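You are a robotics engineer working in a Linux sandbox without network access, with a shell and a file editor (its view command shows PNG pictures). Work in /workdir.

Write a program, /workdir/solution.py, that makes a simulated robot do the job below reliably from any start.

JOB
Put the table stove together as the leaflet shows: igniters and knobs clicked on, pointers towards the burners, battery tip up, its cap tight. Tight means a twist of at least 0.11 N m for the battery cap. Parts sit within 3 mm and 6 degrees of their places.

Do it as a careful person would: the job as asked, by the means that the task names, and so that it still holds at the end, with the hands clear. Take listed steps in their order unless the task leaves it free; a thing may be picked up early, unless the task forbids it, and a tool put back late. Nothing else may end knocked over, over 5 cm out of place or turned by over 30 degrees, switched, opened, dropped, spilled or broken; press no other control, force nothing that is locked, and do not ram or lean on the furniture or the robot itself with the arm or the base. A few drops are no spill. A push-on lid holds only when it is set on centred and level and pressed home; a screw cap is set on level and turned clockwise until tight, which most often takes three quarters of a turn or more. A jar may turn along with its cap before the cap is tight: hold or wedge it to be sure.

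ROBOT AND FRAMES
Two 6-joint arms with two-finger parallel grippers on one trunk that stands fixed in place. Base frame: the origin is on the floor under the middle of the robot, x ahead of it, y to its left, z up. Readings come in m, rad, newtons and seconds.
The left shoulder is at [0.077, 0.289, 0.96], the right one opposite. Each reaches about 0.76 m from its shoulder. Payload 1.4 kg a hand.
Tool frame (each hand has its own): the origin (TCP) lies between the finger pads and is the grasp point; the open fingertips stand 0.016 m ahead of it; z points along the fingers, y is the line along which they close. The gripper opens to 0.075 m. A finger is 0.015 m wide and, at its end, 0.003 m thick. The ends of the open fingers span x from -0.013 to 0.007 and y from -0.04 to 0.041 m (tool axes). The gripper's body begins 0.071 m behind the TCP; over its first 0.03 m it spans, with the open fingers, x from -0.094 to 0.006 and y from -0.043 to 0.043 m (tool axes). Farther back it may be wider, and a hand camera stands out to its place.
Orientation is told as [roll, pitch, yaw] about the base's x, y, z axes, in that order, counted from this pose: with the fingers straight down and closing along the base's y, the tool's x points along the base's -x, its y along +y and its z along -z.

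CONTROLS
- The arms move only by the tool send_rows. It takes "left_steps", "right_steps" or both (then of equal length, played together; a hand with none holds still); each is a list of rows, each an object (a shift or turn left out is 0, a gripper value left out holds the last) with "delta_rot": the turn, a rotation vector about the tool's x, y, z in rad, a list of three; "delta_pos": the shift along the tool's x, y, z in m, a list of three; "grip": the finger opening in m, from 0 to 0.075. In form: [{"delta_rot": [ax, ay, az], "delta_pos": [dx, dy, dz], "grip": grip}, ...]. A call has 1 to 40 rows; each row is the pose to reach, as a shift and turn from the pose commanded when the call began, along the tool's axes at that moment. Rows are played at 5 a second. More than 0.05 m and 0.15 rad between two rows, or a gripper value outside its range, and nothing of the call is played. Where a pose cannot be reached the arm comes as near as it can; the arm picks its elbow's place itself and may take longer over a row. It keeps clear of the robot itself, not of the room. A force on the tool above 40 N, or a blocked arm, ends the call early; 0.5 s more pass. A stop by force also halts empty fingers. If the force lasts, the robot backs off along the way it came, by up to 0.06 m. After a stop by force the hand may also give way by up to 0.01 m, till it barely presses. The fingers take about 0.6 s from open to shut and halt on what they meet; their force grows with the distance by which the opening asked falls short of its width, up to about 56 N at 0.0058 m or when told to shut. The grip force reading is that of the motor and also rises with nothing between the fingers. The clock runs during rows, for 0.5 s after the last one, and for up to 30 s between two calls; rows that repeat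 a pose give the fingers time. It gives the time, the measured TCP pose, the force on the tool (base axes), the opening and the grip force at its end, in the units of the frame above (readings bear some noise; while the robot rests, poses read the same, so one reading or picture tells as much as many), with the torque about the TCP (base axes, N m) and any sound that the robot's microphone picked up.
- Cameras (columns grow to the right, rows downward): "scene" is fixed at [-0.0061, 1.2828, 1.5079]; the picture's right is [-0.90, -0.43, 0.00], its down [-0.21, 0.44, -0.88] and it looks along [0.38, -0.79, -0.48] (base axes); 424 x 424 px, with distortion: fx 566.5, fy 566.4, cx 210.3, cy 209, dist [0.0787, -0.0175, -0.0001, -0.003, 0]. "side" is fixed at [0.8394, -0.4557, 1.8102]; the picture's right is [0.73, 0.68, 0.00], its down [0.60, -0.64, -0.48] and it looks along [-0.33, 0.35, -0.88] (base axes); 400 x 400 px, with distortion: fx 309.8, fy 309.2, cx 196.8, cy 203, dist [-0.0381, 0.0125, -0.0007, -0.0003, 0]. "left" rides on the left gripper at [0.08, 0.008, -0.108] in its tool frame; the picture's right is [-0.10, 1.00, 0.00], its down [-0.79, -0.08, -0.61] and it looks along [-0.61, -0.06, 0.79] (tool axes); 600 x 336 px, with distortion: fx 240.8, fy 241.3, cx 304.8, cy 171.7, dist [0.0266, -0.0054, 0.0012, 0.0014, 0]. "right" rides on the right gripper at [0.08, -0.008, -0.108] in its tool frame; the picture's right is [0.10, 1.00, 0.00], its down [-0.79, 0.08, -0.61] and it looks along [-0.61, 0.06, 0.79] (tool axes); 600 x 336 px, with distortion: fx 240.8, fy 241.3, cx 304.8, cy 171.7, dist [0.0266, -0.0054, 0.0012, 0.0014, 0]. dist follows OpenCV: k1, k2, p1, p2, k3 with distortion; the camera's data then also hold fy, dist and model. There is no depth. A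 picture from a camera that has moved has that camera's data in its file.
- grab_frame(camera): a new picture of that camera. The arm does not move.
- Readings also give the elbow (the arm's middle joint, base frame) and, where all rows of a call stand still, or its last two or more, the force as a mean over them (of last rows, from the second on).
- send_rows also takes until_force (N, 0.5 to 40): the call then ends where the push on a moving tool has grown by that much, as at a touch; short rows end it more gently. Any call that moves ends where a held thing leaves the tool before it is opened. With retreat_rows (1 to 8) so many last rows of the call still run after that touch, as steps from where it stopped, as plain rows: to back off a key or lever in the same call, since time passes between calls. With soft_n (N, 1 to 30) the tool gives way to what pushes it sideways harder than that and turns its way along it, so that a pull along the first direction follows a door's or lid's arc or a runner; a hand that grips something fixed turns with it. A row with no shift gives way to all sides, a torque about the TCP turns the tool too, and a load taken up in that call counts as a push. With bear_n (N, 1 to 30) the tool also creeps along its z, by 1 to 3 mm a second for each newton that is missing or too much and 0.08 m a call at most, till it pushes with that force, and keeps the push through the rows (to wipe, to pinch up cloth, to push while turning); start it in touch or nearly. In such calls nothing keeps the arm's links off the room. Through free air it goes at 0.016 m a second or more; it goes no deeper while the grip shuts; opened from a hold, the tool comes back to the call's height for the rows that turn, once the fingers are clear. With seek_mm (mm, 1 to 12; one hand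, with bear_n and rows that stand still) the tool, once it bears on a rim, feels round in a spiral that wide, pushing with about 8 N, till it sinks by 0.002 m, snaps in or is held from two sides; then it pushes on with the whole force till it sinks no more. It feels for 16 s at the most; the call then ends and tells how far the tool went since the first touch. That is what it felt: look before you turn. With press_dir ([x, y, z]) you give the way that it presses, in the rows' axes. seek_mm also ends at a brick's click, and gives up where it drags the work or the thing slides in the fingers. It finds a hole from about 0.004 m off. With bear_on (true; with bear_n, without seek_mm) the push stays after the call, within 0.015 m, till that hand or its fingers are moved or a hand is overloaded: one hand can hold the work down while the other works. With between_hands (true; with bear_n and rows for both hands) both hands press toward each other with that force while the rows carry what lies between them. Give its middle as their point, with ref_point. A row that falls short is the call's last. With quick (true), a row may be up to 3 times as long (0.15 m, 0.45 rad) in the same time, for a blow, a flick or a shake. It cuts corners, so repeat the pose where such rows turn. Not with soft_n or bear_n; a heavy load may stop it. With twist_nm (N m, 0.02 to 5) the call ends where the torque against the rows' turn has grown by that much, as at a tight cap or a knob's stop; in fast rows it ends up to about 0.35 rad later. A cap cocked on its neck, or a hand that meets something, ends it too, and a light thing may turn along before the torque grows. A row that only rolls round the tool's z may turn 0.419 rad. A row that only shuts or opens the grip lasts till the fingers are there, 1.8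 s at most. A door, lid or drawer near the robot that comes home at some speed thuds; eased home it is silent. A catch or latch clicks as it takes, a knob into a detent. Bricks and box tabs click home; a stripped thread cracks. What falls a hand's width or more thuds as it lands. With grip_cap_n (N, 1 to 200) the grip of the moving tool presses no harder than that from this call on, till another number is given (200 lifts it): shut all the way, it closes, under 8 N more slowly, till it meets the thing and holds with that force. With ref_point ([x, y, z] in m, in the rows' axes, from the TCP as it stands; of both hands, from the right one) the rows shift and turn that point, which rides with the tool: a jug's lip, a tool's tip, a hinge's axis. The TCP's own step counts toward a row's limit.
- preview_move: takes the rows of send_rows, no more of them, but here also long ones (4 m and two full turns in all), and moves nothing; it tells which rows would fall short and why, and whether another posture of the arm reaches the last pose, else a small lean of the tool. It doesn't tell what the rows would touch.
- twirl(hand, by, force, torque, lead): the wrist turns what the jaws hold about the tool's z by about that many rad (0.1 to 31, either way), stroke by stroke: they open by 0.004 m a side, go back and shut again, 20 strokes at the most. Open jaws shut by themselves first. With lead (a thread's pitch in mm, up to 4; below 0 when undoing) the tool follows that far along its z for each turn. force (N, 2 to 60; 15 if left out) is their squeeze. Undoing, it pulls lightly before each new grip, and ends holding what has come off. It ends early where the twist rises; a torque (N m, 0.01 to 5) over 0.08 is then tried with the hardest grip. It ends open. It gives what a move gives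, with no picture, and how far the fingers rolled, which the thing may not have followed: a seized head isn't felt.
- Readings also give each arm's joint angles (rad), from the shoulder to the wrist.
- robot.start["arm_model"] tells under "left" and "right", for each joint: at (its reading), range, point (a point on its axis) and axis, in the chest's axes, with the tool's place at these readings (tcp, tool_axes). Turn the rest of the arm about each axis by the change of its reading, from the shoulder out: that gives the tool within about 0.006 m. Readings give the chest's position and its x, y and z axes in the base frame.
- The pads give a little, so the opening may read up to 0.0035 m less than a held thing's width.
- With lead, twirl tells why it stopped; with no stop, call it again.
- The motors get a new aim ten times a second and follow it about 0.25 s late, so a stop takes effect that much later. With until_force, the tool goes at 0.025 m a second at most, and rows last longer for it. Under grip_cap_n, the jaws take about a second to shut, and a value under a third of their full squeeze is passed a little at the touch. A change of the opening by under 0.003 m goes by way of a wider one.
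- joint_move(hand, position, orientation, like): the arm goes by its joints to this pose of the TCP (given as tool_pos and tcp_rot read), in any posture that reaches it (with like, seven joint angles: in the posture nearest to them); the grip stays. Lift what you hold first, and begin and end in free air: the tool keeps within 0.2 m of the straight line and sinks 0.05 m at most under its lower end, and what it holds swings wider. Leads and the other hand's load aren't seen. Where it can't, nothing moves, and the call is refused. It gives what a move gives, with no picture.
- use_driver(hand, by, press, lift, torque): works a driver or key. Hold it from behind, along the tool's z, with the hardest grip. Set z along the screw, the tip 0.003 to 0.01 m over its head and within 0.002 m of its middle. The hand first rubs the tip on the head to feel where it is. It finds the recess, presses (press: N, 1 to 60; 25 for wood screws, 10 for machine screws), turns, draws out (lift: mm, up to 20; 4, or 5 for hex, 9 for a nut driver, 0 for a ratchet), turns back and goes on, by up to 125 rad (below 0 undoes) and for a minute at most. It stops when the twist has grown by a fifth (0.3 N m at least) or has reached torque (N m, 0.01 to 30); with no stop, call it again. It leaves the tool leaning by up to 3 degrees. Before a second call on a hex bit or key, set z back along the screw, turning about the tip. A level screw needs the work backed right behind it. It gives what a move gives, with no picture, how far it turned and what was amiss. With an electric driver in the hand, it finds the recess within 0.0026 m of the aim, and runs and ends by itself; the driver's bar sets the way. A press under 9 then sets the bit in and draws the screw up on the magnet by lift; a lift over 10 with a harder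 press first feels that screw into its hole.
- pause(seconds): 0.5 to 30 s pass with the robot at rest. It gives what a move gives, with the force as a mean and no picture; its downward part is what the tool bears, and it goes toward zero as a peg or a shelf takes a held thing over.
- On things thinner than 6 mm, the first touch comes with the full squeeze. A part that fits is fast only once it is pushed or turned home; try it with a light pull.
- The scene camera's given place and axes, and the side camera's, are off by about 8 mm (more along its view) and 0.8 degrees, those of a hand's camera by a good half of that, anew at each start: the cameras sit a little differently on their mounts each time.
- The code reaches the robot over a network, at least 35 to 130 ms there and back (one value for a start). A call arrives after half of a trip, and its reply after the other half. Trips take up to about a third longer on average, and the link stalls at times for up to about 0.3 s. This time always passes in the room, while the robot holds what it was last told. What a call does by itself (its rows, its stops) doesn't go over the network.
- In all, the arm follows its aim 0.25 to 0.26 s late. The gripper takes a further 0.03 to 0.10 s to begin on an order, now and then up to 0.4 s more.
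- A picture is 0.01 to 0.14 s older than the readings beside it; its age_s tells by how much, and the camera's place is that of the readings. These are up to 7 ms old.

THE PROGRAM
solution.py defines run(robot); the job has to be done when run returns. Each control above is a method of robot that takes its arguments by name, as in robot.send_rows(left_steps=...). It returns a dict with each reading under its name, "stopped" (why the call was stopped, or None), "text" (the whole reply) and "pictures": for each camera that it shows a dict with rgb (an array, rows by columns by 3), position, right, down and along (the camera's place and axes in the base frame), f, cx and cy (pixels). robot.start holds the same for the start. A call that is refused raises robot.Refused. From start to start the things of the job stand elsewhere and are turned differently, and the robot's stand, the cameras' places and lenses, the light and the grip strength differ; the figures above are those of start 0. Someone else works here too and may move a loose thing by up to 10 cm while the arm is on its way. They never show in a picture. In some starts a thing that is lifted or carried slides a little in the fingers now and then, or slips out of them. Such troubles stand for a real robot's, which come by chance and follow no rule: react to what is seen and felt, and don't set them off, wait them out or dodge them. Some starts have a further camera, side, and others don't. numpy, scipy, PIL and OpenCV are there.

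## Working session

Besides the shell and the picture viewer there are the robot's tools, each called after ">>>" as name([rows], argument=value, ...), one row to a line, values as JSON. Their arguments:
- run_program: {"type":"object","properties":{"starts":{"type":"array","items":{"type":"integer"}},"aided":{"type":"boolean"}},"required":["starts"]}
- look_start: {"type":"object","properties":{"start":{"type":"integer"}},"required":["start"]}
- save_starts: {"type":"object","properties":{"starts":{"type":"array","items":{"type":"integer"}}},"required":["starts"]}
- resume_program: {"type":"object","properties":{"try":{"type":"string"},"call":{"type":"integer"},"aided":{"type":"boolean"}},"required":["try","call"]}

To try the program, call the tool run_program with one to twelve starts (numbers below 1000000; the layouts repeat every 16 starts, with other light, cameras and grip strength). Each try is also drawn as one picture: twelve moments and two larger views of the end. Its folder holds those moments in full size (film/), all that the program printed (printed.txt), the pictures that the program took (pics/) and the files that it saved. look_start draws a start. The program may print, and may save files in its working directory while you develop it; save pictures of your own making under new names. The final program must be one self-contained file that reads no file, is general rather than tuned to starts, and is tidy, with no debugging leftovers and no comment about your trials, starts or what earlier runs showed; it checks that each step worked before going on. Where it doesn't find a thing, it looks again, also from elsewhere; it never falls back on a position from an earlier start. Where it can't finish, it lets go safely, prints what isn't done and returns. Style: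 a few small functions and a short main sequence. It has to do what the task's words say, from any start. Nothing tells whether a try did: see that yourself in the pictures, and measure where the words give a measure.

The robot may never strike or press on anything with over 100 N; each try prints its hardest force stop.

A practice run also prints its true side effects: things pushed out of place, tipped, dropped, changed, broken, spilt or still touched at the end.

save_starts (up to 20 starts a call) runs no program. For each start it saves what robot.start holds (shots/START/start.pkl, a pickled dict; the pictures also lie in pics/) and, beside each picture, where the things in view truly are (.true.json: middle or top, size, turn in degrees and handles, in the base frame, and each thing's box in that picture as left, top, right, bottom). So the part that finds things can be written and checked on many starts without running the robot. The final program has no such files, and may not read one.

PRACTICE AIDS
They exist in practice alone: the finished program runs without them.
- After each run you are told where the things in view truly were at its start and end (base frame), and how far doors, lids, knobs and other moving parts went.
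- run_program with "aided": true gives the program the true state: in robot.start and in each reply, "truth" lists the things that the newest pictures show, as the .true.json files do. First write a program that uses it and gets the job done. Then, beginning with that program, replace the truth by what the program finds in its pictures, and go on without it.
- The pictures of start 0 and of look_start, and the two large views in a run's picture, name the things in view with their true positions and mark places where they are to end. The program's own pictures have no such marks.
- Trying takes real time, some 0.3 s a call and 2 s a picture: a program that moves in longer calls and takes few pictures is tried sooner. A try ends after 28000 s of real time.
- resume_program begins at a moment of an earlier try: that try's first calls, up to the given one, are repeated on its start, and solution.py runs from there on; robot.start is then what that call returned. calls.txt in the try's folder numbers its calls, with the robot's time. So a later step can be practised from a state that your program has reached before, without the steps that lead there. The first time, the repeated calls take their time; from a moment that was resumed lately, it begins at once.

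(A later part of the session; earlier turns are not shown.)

```bash
cd /workdir; cat src/60_scene.py src/70_plan.py
```

```text
# ---------------------------------------------------------------- moving about the table

# The robot's own body, where the arms' readings have it.
BODY = placed(Shape([(0, 68, 860, 1020, 54, y) for y in (-300, 300)], [((-200, -435, 740), (165, 435, 864))]))


def tool_facing(heading, pitch):
    """Tool poses at the origin whose fingers lean by the pitch from straight down towards the heading."""
    heading, pitch = (a.ravel() for a in np.meshgrid(heading, pitch))
    return turns(UP, heading) @ turns(LEFT, -pitch) @ FINGERS_DOWN


def lifted(tools, by):
    return pose(UP * by) @ tools


def clearance(tools, gap, things, load=None):
    """For each tool pose, how far the hand and its load keep from the things, up to 50 mm."""
    if len(tools) > 150:
        return np.concatenate([clearance(some, gap, things, load) for some in np.array_split(tools, len(tools) // 150 + 1)])
    points, room = hand_points(gap)
    if load is not None:
        carried = carry(load.in_hand, load.shape.points[::3])
        points, room = np.vstack([points, carried]), np.r_[room, np.zeros(len(carried))]
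    gaps = np.full((len(tools), len(points)), 0.055)
    for thing in things:
        shape, local = thing.shape, inverse(thing.pose) @ tools
        close = np.flatnonzero(norm(local[:, :3, 3] - local[:, :3, 3].clip(*shape.box)) < 0.25)
        spots = carry(local[close], points)
        rows, columns = np.nonzero(((spots > shape.box[0] - 0.05) & (spots < shape.box[1] + 0.05)).all(-1))
        gaps[close[rows], columns] = np.minimum(gaps[close[rows], columns], shape.distance(spots[rows, columns]))
    return (gaps - room).min(-1).clip(None, 0.05)


def clearance_at(arm, joints, gap, things, load=None):
    """The same for a stack of joint angles, with the robot's body among the things."""
    return np.minimum(clearance(arm.tool_at(joints), gap, things, load), clearance(arm.chain.tool(joints), gap, [BODY], load) - 0.003)


def raised(arm, q, height):
    """Joint angles that hold the tool at the height or above, as nearly over its place at q as the arm can."""
    tool = arm.tool_at(q)
    inward = unit((arm.chain.foot - tool[:3, 3]) * FLAT)
    options = [nudged(lifted(tool, max(height - tool[2, 3], 0)), np.r_[inward * pull, np.cross(UP, inward) * -lean], tool[:3, 3])
               for lean in (0, 0.15, 0.3, 0.5) for pull in (0, 0.01, -0.01, 0.02, -0.02, 0.04, -0.04, 0.06, 0.09)]
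    joints = arm.joints_for(np.array(options))
    return next((q for q in joints if arm.chain.room(q) > 0.02), q)


def route(arm, goal, things, load=None):
    """The lowest path to the goal's joint angles that keeps clear of everything."""
    def slack(path):
        joints = np.vstack([np.linspace(a, b, int(norm(b - a) / 0.04) + 2) for a, b in zip([arm.q, *path], path)])
        places, gaps = arm.tool_at(joints)[:, :3, 3], clearance_at(arm, joints, arm.gap, things, load)
        wanted = [gaps[i] - 0.001 + 0.25 * norm(places - places[i]) for i in (0, -1)]
        return (gaps - np.minimum(np.minimum(*wanted), 0.04 if load else 0.025)).min()

    ends, tried = arm.tool_at(np.array([arm.q, goal]))[:, :3, 3], []
    level = max(ends[:, 2].max(), PLATE_Z + 0.04 if norm(ends[0] - ends[1]) > 0.12 else 0)
    for lift in (None, 0, 0.02, 0.04, 0.07, 0.1, 0.14, 0.18)[int(ends[:, 2].min() < level - 0.04):]:
        path = [goal] if lift is None else [raised(arm, arm.q, level + lift), raised(arm, goal, level + lift), goal]
        tried.append((slack(path), path))
        if tried[-1][0] >= 0:
            break
    return max(tried, key=lambda entry: entry[0])[1]


def stations(arm, target, distance, things, headings, pitches):
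    """Joint angles from which the camera has the target in the free part of its picture, and which of them are usable.

    The headings are counted from the arm's own; they and the pitches are in degrees.
    """
    away = target - arm.chain.foot
    tools = tool_facing(np.arctan2(away[1], away[0]) + headings * DEG, pitches * DEG)
    tools[:, :3, 3] = target - tools[:, :3, :3] @ (arm.mount[:3, 3] + distance * np.array([-0.36, 0, 0.93]))
    joints = arm.joints_for(tools)
    usable = arm.chain.room(joints) > 0.08
    usable[usable] = clearance_at(arm, joints[usable], OPEN, things) > 0.02
    return joints, usable


def vantage(arm, target, distance, things, heading, pitch):
    """Joint angles for a look at the target from about that distance, heading and pitch; or None."""
    headings, pitches, best = np.arange(-90, 91, 15), np.arange(-25, 46, 5), (np.inf, None)
    for farther in (0, 0.04, 0.09):
        joints, usable = stations(arm, target, distance + farther, things, headings, pitches)
        cost = (abs(pitches - pitch)[:, None] + 0.25 * abs(headings - heading)).ravel() + 400 * farther
        eyes = (arm.tool_at(joints) @ arm.mount)[:, :3, 3]
        for thing in things:
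            cost += 60 * thing.shape.hides(carry(inverse(thing.pose), eyes), carry(inverse(thing.pose), target))
        cost[~usable] = np.inf
        best = min(best, (cost.min(), joints[np.argmin(cost)]), key=lambda option: option[0])
    return best[1]


def covering_views(arms, places, stove, things, rng):
    """For each arm, joint angles for looks that between them show each of the places a few times from near."""
    options, shares = [], []
    for arm in arms:
        blank = arm.view(OPEN)
        for target in rng.permutation(places)[:70]:
            joints, usable = stations(arm, target, rng.uniform(0.25, 0.3), things, rng.uniform(-90, 90, 3), rng.uniform(-25, 40, 4))
            for q in joints[usable]:
                camera = arm.tool_at(q) @ arm.mount
                shown = blank.shows(carry(blank.camera @ inverse(camera), places)) & in_sight(camera[:3, 3], places, [stove])
                options.append((arm, q))
                shares.append(shown * ramp(norm(places - camera[:3, 3]), 0.45, 0.27))
    shares, wanted, chosen = np.array(shares), np.ones(len(places)), []
    while len(chosen) < 24 and (shares @ wanted).max() > 0.004 * len(places):
        best = np.argmax(shares @ wanted)
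        chosen.append(options[best])
        wanted, shares[best] = wanted * (1 - 0.7 * shares[best]), 0
    return sorted(chosen, key=lambda option: (option[0].side, option[1][0]))


# ---------------------------------------------------------------- planning grasps

HEADINGS = turns(UP, np.arange(24) * np.pi / 12)


def opening_for(kind):
    return min(kind.width + 0.02, OPEN)


def crowding(gaps):
    return np.where(gaps > -0.0035, 4 * np.exp((0.002 - gaps) / 0.0025), np.inf)


@functools.cache
def grasps_of(kind):
    """Tool poses in the part's frame, by heading and by style, and what each of them costs."""
    styles, costs, pitches = [], [], np.r_[-30:20:5, 20:60:2.5]
    if kind.slender:
        pitches = np.r_[-120:-60:10, -65:-30:5, pitches, 60, 65, 70:121:10]
    for (rank, offset), pitch in itertools.product(enumerate(kind.offsets), pitches * DEG):
        tool = tool_facing([0], [pitch])[0]
        pinch = carry(tool, np.array([0.6 + 3 * np.clip(pitch / 0.5, -1, 1), 0, 15.3]) * MM)
        corners = carry(tool, finger_corners(0)[0, 0]) - pinch * AHEAD
        deeper = np.sign(pitch) * max(0.004 - (np.sign(pitch) * corners[:, 0]).max(), 0)
        tool[:3, 3] = offset + [deeper - pinch[0], 0, kind.tip - corners[:, 2].min()]
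        if offset[2] == 0 or (0.3 < pitch < 0.8 if offset[2] > 0 else abs(pitch) > 1.3):
            styles.append(tool)
            costs.append(min((pitch - 0.1) / (0.35 if kind is KNOB else 0.6), 2.5, key=abs) ** 2 + 0.3 * (rank == 2) + 2.5 * (offset[2] != 0))
    costs = np.tile(costs + crowding(clearance(np.array(styles), opening_for(kind), [placed(kind.shape)])), (len(HEADINGS), 1))
    if kind.folds == 4:
        costs[np.arange(len(HEADINGS)) % 6 > 0] = np.inf
    return HEADINGS[:, None] @ np.array(styles), np.float32(costs)


def awkwardness(arm, kind, tools, things):
    """A cost for each tool pose round a part of this kind: infinite if out of reach or blocked, high near one that failed."""
    room = np.minimum(*(arm.chain.room(arm.joints_for(lifted(tools, up))) for up in (0, 0.025)))
    reached, costs = room > 0.02, np.full(room.shape, np.inf)
    if reached.any():
        tools = tools[reached]
        gaps = clearance_at(arm, arm.joints_for(lifted(tools, 0.002)), (opening_for(kind), kind.width), things)
        again = sum(np.exp(-norm((tools - T)[:, :3, 3]) / 0.04 - norm(rotvec(inverse(T) @ tools)) / 0.4) for T in arm.failed)
        costs[reached] = 4 * np.exp(-room[reached] / 0.12) + crowding(gaps) + 5 * again
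    return costs


def strain(arms, kind, T, things):
    return np.float32([awkwardness(arm, kind, T @ grasps_of(kind)[0], things) for arm in arms])


def by_yaw(table):
    """The strain for each yaw at which the part may be set down."""
    return np.array([np.roll(table, -k, axis=1) for k in range(len(HEADINGS))])


def next_leg(arms, part, seat, things, spots):
    """The arm, the grasp and the pose to carry the part to: its seat, or one of the spots for a change of grasp."""
    kind, (grasps, style), change = part.kind, grasps_of(part.kind), 4
    start = strain(arms, kind, part.pose, things) + style
    targets, ends = seat @ HEADINGS, by_yaw(strain(arms, kind, lifted(seat, kind.drop), things))
    if kind.slender:
        ends += 1.2 * style
    if kind.folds:
        targets, ends = targets[::len(HEADINGS) // kind.folds], ends[::len(HEADINGS) // kind.folds]
    if (start + ends).min() > 2.5 * change and (spots := spots()):
        rests, onward = np.vstack([by_yaw(strain(arms, kind, spot, things)) for spot in spots]), ends
        for _ in range(2):
            via = rests + (rests + style + onward.min(0) + change).min((1, 2, 3), keepdims=True)
            onward = np.vstack([ends, via])
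        targets, ends = np.vstack([targets, *(spot @ HEADINGS for spot in spots)]), onward
    target, arm, heading, way = np.unravel_index(np.argmin(start + ends), ends.shape)
    return SimpleNamespace(arm=arms[arm], grasp=grasps[heading, way], target=targets[target], cost=(start + ends).min(),
                           last=norm(targets[target][:3, 3] - seat[:3, 3]) < 1e-6)


def rest_for(arm, part, things, spots):
    """The best of the spots, turned as it suits, for the arm to set down the part that it holds; or None."""
    targets = (np.reshape(spots, (-1, 1, 4, 4)) @ HEADINGS).reshape(-1, 4, 4)
    costs = awkwardness(arm, part.kind, targets @ inverse(part.in_hand), things) + 10 * norm((targets - part.pose)[:, :3, 3])
    return targets[np.argmin(costs)] if np.isfinite(costs).any() else None


def stroke_for(arms, cap, things):
    """The arm, the first grasp and the angle of a long and easy clockwise stroke on the cap."""
    grasps, style = grasps_of(cap.kind)
    table = strain(arms, cap.kind, cap.pose, things) + style
    costs = np.maximum.accumulate([np.roll(table, k, axis=1) for k in range(10)])[1:]
    costs += 24 / np.arange(1, 10)[:, None, None, None]
    if costs.min() == np.inf:
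        raise Trouble("no grasp can turn it")
    steps, arm, heading, way = np.unravel_index(np.argmin(costs), costs.shape)
    return arms[arm], grasps[heading, way], (steps + 1) * 2 * np.pi / len(HEADINGS)


def free_spots(part, stove, mat, others):
    """Poses on the stove's plate and on the mat in which the part can be set down for a while, the roomiest first."""
    def inside(thing, x, y):
        return carry(thing.pose, lattice((r / MM - x, x - r / MM, 15), (r / MM - y, y - r / MM, 36), (0, 0, 1)))

    toppled = part.kind.slender and tilt_of(part.pose) > 30 * DEG
    r, spots = max(part.shape.radius, toppled * part.shape.top / 2), []
    floor = inside(mat, 175, 515)
    places = np.vstack([inside(stove, 108, 188), floor[STOVE.distance(carry(inverse(stove.pose), floor)) > r + 0.02]])
    centres = np.vstack([carry(stove.pose, np.pad(STOVE.discs[:, 4:], ((0, 0), (0, 1)))), *(other.middle for other in others)])
    gaps = (norm((places[:, None] - centres)[..., :2]) - np.r_[STOVE.discs[:, 1], [other.shape.radius for other in others]]).min(1) - r
    for i in np.argsort(0.05 * norm(places[:, :2] - [0.4, 0]) - gaps.clip(None, 0.03)):
        if gaps[i] > 0.008 and len(spots) < 30 and all(norm(places[i] - spot) > 0.06 for spot in spots):
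            spots.append(places[i])
    flat = pose(UP * part.shape.radius, LEFT * np.pi / 2) @ pose(-UP * part.shape.top / 2)
    return [pose(spot) for spot in spots] + [pose(spot) @ turn @ flat for spot in spots[:5 * toppled] for turn in HEADINGS[::3]]
```

```bash
cd /workdir; cat src/10_geometry.py src/20_shapes.py src/25_things.py; cat dev/run_dev.py
```

```text
import contextlib
import functools
import itertools
from types import SimpleNamespace

import cv2
import numpy as np
from scipy.linalg import block_diag
from scipy.spatial.transform import Rotation

MM = 0.001
DEG = np.pi / 180
AHEAD, LEFT, UP = np.eye(3)
FLAT = AHEAD + LEFT
FINGERS_DOWN = np.diag([-1.0, 1.0, -1.0, 1.0])


# ---------------------------------------------------------------- poses (4 x 4 matrices)

def pose(at=(0, 0, 0), turn=(0, 0, 0)):
    T = np.eye(4)
    T[:3, :3] = cv2.Rodrigues(np.array(turn, float))[0] if np.ndim(turn) == 1 else turn
    T[:3, 3] = at
    return T


def turns(axis, angles):
    """One pose for each angle about the axis."""
    T = np.tile(np.eye(4), (*np.shape(angles), 1, 1))
    T[..., :3, :3] = Rotation.from_rotvec(np.multiply.outer(angles, axis)).as_matrix()
    return T


def rotvec(T):
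    return Rotation.from_matrix(T[..., :3, :3]).as_rotvec()


def inverse(T):
    return np.linalg.inv(T)


def carry(T, points):
    return np.asarray(points, float) @ np.swapaxes(T[..., :3, :3], -1, -2) + (
        T[:3, 3] if T.ndim == 2 else T[..., None, :3, 3])


def nudged(T, step, pivot):
    """T after a shift (step[:3]) and a turn (step[3:]) about the pivot."""
    return pose(pivot + step[:3], step[3:]) @ pose(-pivot) @ T


def step_between(A, B, pivot):
    """The step that nudges A to B."""
    change = B @ inverse(A)
    return np.r_[carry(change, pivot) - pivot, rotvec(change)]


def lever(arm):
    """Turns a step about some point into the same step about that point plus arm."""
    M = np.eye(6)
    M[:3, 3:] = np.cross(np.eye(3), arm).T
    return M


def both_axes(T):
    return np.kron(np.eye(2), T[:3, :3])


def spread(shift_mm, turn_deg):
    """The covariance of a step."""
    return np.diag(np.r_[np.ones(3) * shift_mm * MM, np.ones(3) * turn_deg * DEG] ** 2)


def lattice(*spans):
    """Points over a box; each span gives its two ends in mm, and a count."""
    return np.stack(np.meshgrid(*(np.linspace(*span) for span in spans)), -1).reshape(-1, 3) * MM


def norm(v):
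    return np.linalg.norm(v, axis=-1)


def unit(v):
    return v / np.maximum(norm(v), 1e-12)[..., None]


def wrapped(angle, period=2 * np.pi):
    return (angle + period / 2) % period - period / 2


def tilt_of(T):
    return np.arccos(np.clip(T[2, 2], -1, 1))


def yaw_of(T):
    return np.arctan2(T[1, 0] - T[0, 1], T[0, 0] + T[1, 1])


# ---------------------------------------------------------------- shapes

class Shape:
    """A rigid thing made of discs (inner and outer radius, bottom, top[, x, y]) and bars (two corners), in mm.

    Of a smooth or dark thing only the outline shows. Edges below `lowest` are not looked for. Its outer `skin` hides nothing.
    """

    def __init__(self, discs=(), bars=(), dark=False, smooth=False, lowest=-1000, skin=0.3):
        self.discs = np.array([(*disc, 0, 0)[:6] for disc in discs], float).reshape(-1, 6) * MM
        self.bars = np.sort(np.array(bars, float).reshape(-1, 2, 3), axis=1) * MM
        self.dark, self.smooth, self.skin = dark, smooth or dark, skin * MM
        edges = np.concatenate([*self.rims(), *self.bar_edges()])
        self.box = np.percentile(edges[:, 0], (0, 100), axis=0)
        self.radius, self.top = norm(edges[:, 0, :2]).max(), self.box[1, 2]
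        edges = edges[(edges[:, 0, 2] >= lowest * MM) & (self.distance(edges[:, 0]) > -0.2 * MM)]
        self.points, self.steps, self.faces = edges[:, 0], edges[:, 1], edges[:, 2:]
        self.walls = np.array([(x, y, r, z0 + (z1 - z0) * (k + 0.5) / n, (z1 - z0) / n, side)
                               for _, r, z0, z1, x, y in self.discs for n in [int((z1 - z0) / (2 * MM))]
                               for k in range(n) for side in (-1, 1)]).reshape(-1, 6)

    def rims(self):
        """Points on the discs' edges, each with its step along the edge and the normals of its two faces."""
        for inner, outer, bottom, top, x, y in self.discs:
            for (r, out), (z, up) in itertools.product(((outer, 1), (inner, -1)), ((bottom, -1), (top, 1))):
                if r > 0:
                    n = int(np.clip(r / MM * 3, 16, 84))
                    radial = turns(UP, (np.arange(n) + 0.5) * 2 * np.pi / n)[:, :3, 0]
                    yield np.stack([[x, y, z] + r * radial, np.cross(UP, radial) * 2 * np.pi * r / n,
                                    out * radial, up * UP + 0 * radial], 1)

    def bar_edges(self):
        for corners, i, a, b in itertools.product(self.bars, range(3), (0, 1), (0, 1)):
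            j, k = (i + 1) % 3, (i + 2) % 3
            n = int(np.interp((corners[1, i] - corners[0, i]) / MM, (2, 14, 40, 200), (1, 9, 10, 50)))
            edge = np.zeros((n, 4, 3))
            edge[:, 1, i] = (corners[1, i] - corners[0, i]) / n
            edge[:, 0, i] = corners[0, i] + (np.arange(n) + 0.5) * edge[:, 1, i]
            edge[:, 0, j], edge[:, 0, k] = corners[a, j], corners[b, k]
            edge[:, 2, j], edge[:, 3, k] = 2 * a - 1, 2 * b - 1
            yield edge

    def edges(self, eye):
        """The edge points that face the eye, with their steps along the edge and their outward directions."""
        facing = np.einsum("nfi,ni->nf", self.faces, eye - self.points) > 0
        shown = facing.sum(1) == 1 if self.smooth else facing.any(1)
        x, y, r, z, height, side = self.walls.T
        angle = np.arctan2(eye[1] - y, eye[0] - x)
        angle += side * np.arccos(np.minimum(r / (np.hypot(eye[0] - x, eye[1] - y) + 1e-9), 1))
        radial = np.c_[np.cos(angle), np.sin(angle), 0 * angle]
        edges = np.stack([np.vstack([self.points[shown], np.c_[x, y, z] + r[:, None] * radial]),
                          np.vstack([self.steps[shown], np.outer(height, UP)]),
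                          np.vstack([self.faces[shown].sum(1), radial])])
        return edges[:, ~self.hides(2 * edges[0] - eye, eye)] if self.smooth else edges

    def hides(self, points, eye):
        """Whether the shape stands between each point and the eye."""
        ray, skin = (eye - points + 1e-9)[:, None], self.skin
        inner, outer, bottom, top = self.discs.T[:4]
        a, b = ((z - points[:, 2:]) / ray[..., 2] for z in (bottom + skin, top - skin))
        enter, leave = np.maximum(np.minimum(a, b), 0), np.minimum(np.maximum(a, b), 1)
        offset, flat = points[:, None, :2] - self.discs[:, 4:], ray[..., :2]
        nearest = np.clip(-(offset * flat).sum(-1) / (flat ** 2).sum(-1), enter, leave)
        near, first, last = (norm(offset + t[..., None] * flat) for t in (nearest, enter, leave))
        hidden = ((enter < leave) & (near < outer - skin) & (np.maximum(first, last) > inner + skin)).any(1)
        a, b = (self.bars[:, 0] + skin - points[:, None]) / ray, (self.bars[:, 1] - skin - points[:, None]) / ray
        enter, leave = np.minimum(a, b).max(-1), np.maximum(a, b).min(-1)
        return hidden | (np.maximum(enter, 0) < np.minimum(leave, 1)).any(1)

    def distance(self, points):
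        """From each point to the shape; below zero inside it."""
        def outside(gaps):
            return norm(np.maximum(gaps, 0)) + np.minimum(gaps.max(-1), 0)

        inner, outer, bottom, top = self.discs.T[:4]
        r, z = norm(points[:, None, :2] - self.discs[:, 4:]), points[:, 2:]
        gaps = np.stack([np.maximum(r - outer, np.where(inner > 0, inner - r, -1)), np.maximum(bottom - z, z - top)], -1)
        bar_gaps = np.maximum(self.bars[:, 0] - points[:, None], points[:, None] - self.bars[:, 1])
        return np.hstack([outside(gaps), outside(bar_gaps)]).min(1)


def placed(shape, T=np.eye(4)):
    """A thing: a shape at a pose."""
    return SimpleNamespace(shape=shape, pose=T)


# ---------------------------------------------------------------- the stove and its parts (in mm)

# The stove's frame: the middle of its top plate, x from the knobs to the burners, the large burner at +y.
MAT_Z, PLATE_Z = 0.75, 0.805
LEVELS = MAT_Z - 0.003, PLATE_Z
SEAT_X, KNOB_X, SIDE_Y, SEAT_TOP = 31.4, -77.3, 95.9, 11.4
STOVE = Shape(
    [disc for y, r, pin in ((SIDE_Y, 44.25, 37), (-SIDE_Y, 37.25, 30)) for disc in (
        (14.5, r, 0, SEAT_TOP, SEAT_X, y), (0, 2.1, SEAT_TOP, 20, SEAT_X - pin, y),
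        (0, 11.6, 0, 2, KNOB_X, y), (0, 4, 2, 19.3, KNOB_X, y))] + [(8, 11.3, 0, 13.2, KNOB_X, 0)],
    [((-109.8, -190, -55), (109.8, 190, 0))], lowest=-1)
# In the mat's frame: the table and two bins at its back, and the leaflet that leans back between them.
MAT = Shape(bars=[((-180, -520, -40), (180, 520, 0))], skin=4)
TABLE = Shape(bars=[((-250, -800, -60), (500, 800, -10)), ((205, 420, -10), (400, 700, 85)), ((205, -700, -10), (400, -420, 85))], skin=6)
BOARD, BOARD_POSE = Shape(bars=[((0, -212, 0), (30, 212, 300))], skin=4), pose([0.208, 0, -0.01], LEFT * 27.5 * DEG)


class Kind:
    """A sort of part.

    paint: rings (colour, inner and outer radius, height) by which it is known; the first one is searched for.
    seats: where parts of this sort belong on the stove; sink: how far they go down from the first touch;
    drop: how much of that they fall, as the fingers can't follow.
    width and tip: what the fingers span, and how high over the part's foot their tips stay.
    offsets: other holds, from its axis and that height; folds: in how many turns it looks the same (0: in all).
    play: how far from its seat it may appear and yet be in it.
    """

    def __init__(self, name, shape, paint, seats, sink, width, tip, offsets=((0, 0, 0),), folds=0, yaw=0, drop=0, play=3, clicks=False):
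        self.name, self.shape, self.paint, self.folds, self.clicks = name, shape, paint, folds, clicks
        self.seats = [pose(np.array(seat) * MM, UP * yaw * DEG) for seat in seats]
        self.sink, self.drop, self.width, self.tip, self.play = np.array([sink, drop, width, tip, play]) * MM
        self.offsets, self.slender = np.array(offsets) * MM, shape.top > 3 * shape.radius


def spill_ring(size, r, y):
    rim = r * 8 / 7 + 32.85
    return Kind(size + " spill ring", Shape([(rim - 1.3, rim, 0, 12.5), (r + 16, rim - 0.5, 0, 0.6)]),
                [("grey", r + 18, rim - 4, 12.5)], [(SEAT_X, y, 0)], SEAT_TOP, 4.5, 4, [(0, rim - 1.5, 0), (0, 1.5 - rim, 0)])


def burner_base(size, r, y):
    return Kind(size + " burner base", Shape([(8, r, 10, 18.6), (8, r - 6.8, 18, 22), (8, 14, 0, 10.5)]),
                [("dark", 0, 6, 22), ("grey", 10, r - 8, 22)], [(SEAT_X, y, 2.5)], 9, 2 * r, 11.5)


def flame_ring(size, r, y):
    return Kind(size + " flame ring", Shape([(r - 5.1, r, 0, 11.6)]),
                [("brass", r - 4.5, r - 0.5, 11.6)], [(SEAT_X, y, 21)], 3.5, 2 * r, 3)


def burner_cap(size, r, y):
    return Kind(size + " burner cap", Shape([(0, r + 0.8, 4.8, 10.5), (0, r - 7, 0, 9), (0, r * 0.64, 6, 13.5)], dark=True, lowest=4),
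                [("dark", 0, r - 1, 13.5)], [(SEAT_X, y, 27)], 5.5, 2 * r + 2, 3.5)


def pan_support(size, r, y):
    ring, tip = r * 8 / 7 + 40.35, r - 3.5
    bars = [bar for R in turns(UP, np.arange(4) * np.pi / 2)[:, :3, :3] for bar in (
        (R @ [ring - 5.9, -2.6, 4], R @ [ring - 0.5, 2.6, 55]), (R @ [tip, -2.8, 47], R @ [ring - 5, 2.8, 55]))]
    return Kind(size + " pan support", Shape([(ring - 6.25, ring, 0, 10)], bars, dark=True),
                [("dark", ring - 5.5, ring - 1, 10)], [(SEAT_X, y, 0)], 12.5, 6.5, 44,
                [(tip + 15, 0, 0), (-tip - 15, 0, 0), (8 - ring, 0, 0)], folds=4, yaw=45)


def for_both_burners(make):
    return make("large", 29, SIDE_Y), make("small", 22, -SIDE_Y)


IGNITER = Kind("igniter", Shape([(0, 6, 0, 19.3), (0, 4.2, 19, 22), (0, 0.9, 20, 25)], smooth=True), [("white", 2, 4, 22), ("white", 6, 6, 14), ("grey", 6, 6, 11)],
               [(SEAT_X - 37, SIDE_Y, SEAT_TOP), (SEAT_X - 30, -SIDE_Y, SEAT_TOP)], 8.6, 12, 8,
               [(0, 0, 0), (0, 0, 5)], clicks=True)
COLLAR = Kind("knob collar", Shape([(12.2, 22, 0, 8.2)]), [("red", 13.5, 20.5, 8.2)],
              [(KNOB_X, SIDE_Y, 0), (KNOB_X, -SIDE_Y, 0)], 2, 44, 2, play=1.5)
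KNOB = Kind("knob", Shape([(0, 17, 0, 15), (0, 15.7, 14, 22)], dark=True), [("dark", 0, 14, 22), ("dark", 17, 17, 12)],
            [(KNOB_X, SIDE_Y, 9), (KNOB_X, -SIDE_Y, 9)], 10.5, 34, 6, folds=1, clicks=True)
KNOB_IN_DETAIL = Shape([(0, 17.1, 0, 9.8), (0, 17, 9, 18), (0, 15, 17, 22)], [((2, -1.55, 20), (15.4, 1.55, 22.8))])
BATTERY = Kind("battery", Shape([(0, 7, 0, 35), (0, 7, 35, 49)]),
               [("green", 7, 7, 20), ("green", 7, 7, 5), ("green", 7, 7, 10), ("grey", 7, 7, 40), ("grey", 7, 7, 44)],
               [(KNOB_X, 0, -33)], 46, 14, 37, [(0, 0, 0), (0, 0, -10)], drop=12)
BATTERY_CAP = Kind("battery cap", Shape([(0, 16.5, 0, 21.4), (0, 9.9, 20, 27.3)]), [("orange", 0, 8, 27.3), ("dark", 16.5, 16.5, 14)],
                   [(KNOB_X, 0, 6)], 8, 33, 7)
THREAD, PITCH = 6 * MM, 2 * MM
LEAFLET = (*for_both_burners(spill_ring), IGNITER, *for_both_burners(burner_base), *for_both_burners(flame_ring),
           *for_both_burners(burner_cap), *for_both_burners(pan_support), COLLAR, KNOB, BATTERY, BATTERY_CAP)


import pickle,os,time,json,traceback
def snapshot(w):
    return dict(arms=[{k:v for k,v in vars(a).items() if k!='robot' and k!='chain'} for a in w.arms],stove=w.stove.pose,mat=w.mat.pose,origin=w.origin,
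        **{g:[{**{k:v for k,v in vars(p).items() if k not in('kind','shape')},'name':p.kind.name,'detail':p.shape is not p.kind.shape} for p in getattr(w,g)] for g in('loose','fitted')})
def restore(robot,s):
    K={k.name:k for k in LEAFLET}; w=Work.__new__(Work); w.arms=[]; w.rng=np.random.default_rng(s["calls"]); w.ruled_out=[]
    for d in s['arms']:
        a=Arm.__new__(Arm); a.chain=Chain(s['start'],d['side']); vars(a).update(d); a.robot=robot; w.arms.append(a)
    w.stove=SimpleNamespace(shape=STOVE,pose=s['stove']); w.origin=s.get('origin',s['stove'][:3,3]); T=s['mat']; w.mat=placed(MAT,T); w.furniture=[w.mat,placed(TABLE,T),placed(BOARD,T@BOARD_POSE)]
    for g in('loose','fitted'):
        setattr(w,g,[])
        for d in s[g]: p=Part(K[d['name']],None,None); vars(p).update(d); p.home=g=='fitted'; p.shape=KNOB_IN_DETAIL if d.get('detail') else p.shape; getattr(w,g).append(p)
    return w
def instrument(robot):
    out=open('trace.txt','w',buffering=1); f=lambda v,k=1e3:' '.join('%.1f'%x for x in np.ravel(v)*k)
    def say(*a): print(robot.calls(),*a,file=out)
    robot.say=say
    def wrap(cls,name,after,before=None):
        if not hasattr(cls,name): return
        g=getattr(cls,name)
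        def h(*a,**kw):
            b=before(*a,**kw) if before else None
            try: r=g(*a,**kw)
            except Trouble as e: say('TROUBLE',name,e); raise
            after(r,b,*a,**kw); return r
        setattr(cls,name,h)
    def sent(r,b,arm,aims,grip=None,**o):
        R=[x for x in robot.log[b:] if x[0]=='send_rows'][-1][2]; went=[v for k,v in R.items() if 'first touch' in k]
        if o or r or R.get('heard'): say('  send',{k:v for k,v in o.items() if k!='press_dir'} or '','t%.0f'%R['time'],'F',f(R[arm.side+'_ft_force'],1),'Mz %.2f'%R[arm.side+'_moment'][2],(r or '')[:100],R.get('heard',''),went and 'went '+f(went))
    wrap(Arm,'send',sent,lambda *a,**k:len(robot.log))
    wrap(Arm,'push',lambda r,b,arm,q,F:say('  push',f(F,1),'F',f(robot.log[-1][2].get(arm.side+'_ft_force',0),1),'moved',f((arm.tool-b)[:3,3]),arm.sounds),lambda arm,q,F:arm.tool_at(q))
    wrap(Arm,'ease',lambda r,b,arm:norm(arm.reading[:3,3]-b)>0.002 and say('  ease',f(arm.reading[:3,3]-b)),lambda arm:arm.reading[:3,3])
    wrap(Arm,'approach',lambda r,b,arm,goal,*a,**k:say('  appr',f(step_between(goal,arm.tool,goal[:3,3])[:3]),'|',f(step_between(goal,arm.tool,goal[:3,3])[3:],1/DEG)))
    wrap(Arm,'correct',lambda r,b,arm,found,p:say('  stove %.2f len %d sur %.1f'%(found.support,found.length,found.surprise),'step',f(found.step[:3])))
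    def viewed(r,b,w,arm,load=None): robot.note('look',arm.side,r.camera,arm.tool,arm.gap,arm.grey,[(getattr(getattr(t,'kind',None),'name','stove'),t.pose) for t in w.hiding()],load and load.kind.name)
    wrap(Work,'look',viewed)
    def matched(n):
        def m(r,b,w,arm,part,*a,**k):
            x=''
            if n=='load':
                S=min((w.stove.pose@s for s in part.kind.seats),key=lambda S:norm(S[:3,3]-part.pose[:3,3])); x='at '+f(part.pose[:3,3]-S[:3,3])+' tilt %.1f gap %.1f'%(tilt_of(part.pose)/DEG,arm.gap*1e3)+(' SLID' if part.taken is not b else '')+('' if arm.sure else ' UNSURE')+(' yaw %.1f'%(wrapped(yaw_of(part.pose)-yaw_of(S),2*np.pi/part.kind.folds)/DEG) if part.kind.folds else '')
            say('  '+n,'%.2f sur %.1f'%(r.support,r.surprise),'step',f(r.step[:3]),x)
            robot.note('look',arm.side,arm.tool@arm.mount,arm.tool,arm.gap,arm.grey,[(part.kind.name,part.pose)],n)
        return m
    wrap(Work,'recheck',matched('recheck')); wrap(Work,'measure_load',matched('load'),lambda w,arm,p:p.taken)
    wrap(Work,'inspect',lambda r,b,w,arm,p,*a:say(' inspect',r,'%.2f'%p.score,'moved',f(p.middle-b),'at',f(p.pose[:3,3]),'tilt %.0f'%(tilt_of(p.pose)/DEG)),lambda w,arm,p,*a:p.middle)
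    wrap(Work,'search',lambda r,b,w,k,v:say(' search',len(v),r,r and '%.2f '%w.loose[-1].score+f(w.loose[-1].middle)))
    wrap(Work,'pick',lambda r,b,w,arm,p,g:say(' picked',arm.side,'z %.1f pitch %.0f gap %.1f'%(p.pose[2,3]*1e3,np.degrees(np.arctan2(g[2,0],-g[2,2])),arm.gap*1e3)))
    wrap(Arm,'drag',lambda r,b,arm,by:say(' drag',arm.side,f(by),'got',f(r),'gap %.1f'%(arm.gap*1e3),'pitch %.0f'%(np.arccos(-arm.tool[2,2])/DEG)))
    wrap(Work,'refind_stove',lambda r,b,w,arm:say(' refind',f(step_between(b,w.stove.pose,b[:3,3])[:2]),'yaw %.1f'%(wrapped(yaw_of(w.stove.pose)-yaw_of(b))/DEG),'from origin',f(w.stove.pose[:2,3]-w.origin[:2])),lambda w,arm:w.stove.pose)
    for n in('place','find','fit_part','go','tighten','move_stove','drag_stove'): wrap(Work,n,lambda *a,**k:0)
    wrap(Part,'take_in',lambda r,b,p,found,slack:setattr(robot,'last',(p,found)))
    wrap(Work,'sits',lambda r,b,w,arm,p,T:say(' sits',r,*(() if p.kind.clicks else ('%.2f'%robot.last[1].support,f(robot.last[0].pose[:3,3]-T[:3,3]),'tilt %.1f'%(tilt_of(robot.last[0].pose)/DEG),'yaw %.1f'%(wrapped(yaw_of(robot.last[0].pose)-yaw_of(T))/DEG)))))
    wrap(Work,'thread_left',lambda r,b,w,arm,p:say('  thread',f(r),arm.side))
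    wrap(Work,'plan',lambda r,b,w,p,T:say('  plan',r.arm.side,'%.1f'%r.cost,r.last))
    wrap(Work,'take_stock',lambda r,b,w:say('stock',len(w.loose),' '.join('%s:%.2f'%(p.kind.name[0]+p.kind.name.split()[-1][:4],p.score) for p in w.loose),'mat',f(w.mat.pose[:2,3])))
def run(robot):
    cfg=json.load(open('/workdir/dev/cfg.json')); cfg.update(cfg.get(os.getcwd().split('start')[-1],{})); robot=Logged(robot); instrument(robot); exec(open('/workdir/dev/'+cfg['patch']).read() if cfg.get('patch') else '',globals())
    try:
        if cfg.get('resume'):
            s=pickle.load(open('/workdir/runs/%s/cp%02d.pkl'%tuple(cfg['resume']),'rb')); robot.base=s['calls']; robot.log.append(('base',s['calls'],{},0)); w=restore(robot,s); start=s['start']; first=cfg['resume'][1]
        else: w=Work(robot); w.take_stock(); start=robot.start; first=0
        for k,(kind,seat) in enumerate([(kind,seat) for kind in LEAFLET for seat in kind.seats]+[(BATTERY_CAP,None)]):
            if k<first or k not in cfg.get('only',range(99)): continue
            pickle.dump({**snapshot(w),'start':start,'calls':robot.calls()},open('cp%02d.pkl'%k,'wb'))
            if k>=cfg.get('stop',99) or robot.calls()>cfg.get('most',1250): break
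            robot.cap=robot.calls()+cfg.get('cap',260); robot.say('==',k,kind.name,'cpu %.0f'%time.process_time())
            try:
                if k==0 or k==min(cfg.get('only',[0])) and not cfg.get('resume'): robot.cap+=100; w.draw_near()
                if k<18: w.fit_part(kind,seat)
                elif w.fitted[-1].kind is BATTERY_CAP: robot.cap+=150; w.tighten(); w.put_back()
            except Trouble as e: robot.say('FAILED',k,e)
            except Cap: robot.say('FAILED',k,'cap'); robot.cap=1e9; [a.grip(OPEN) for a in w.arms]
            except Exception: robot.say(traceback.format_exc()[-700:])
        robot.cap=1e9; globals().get('experiment',lambda w,r:0)(w,robot); w.withdraw(); robot.say('END cpu %.0f'%time.process_time())
    finally: robot.save()
```

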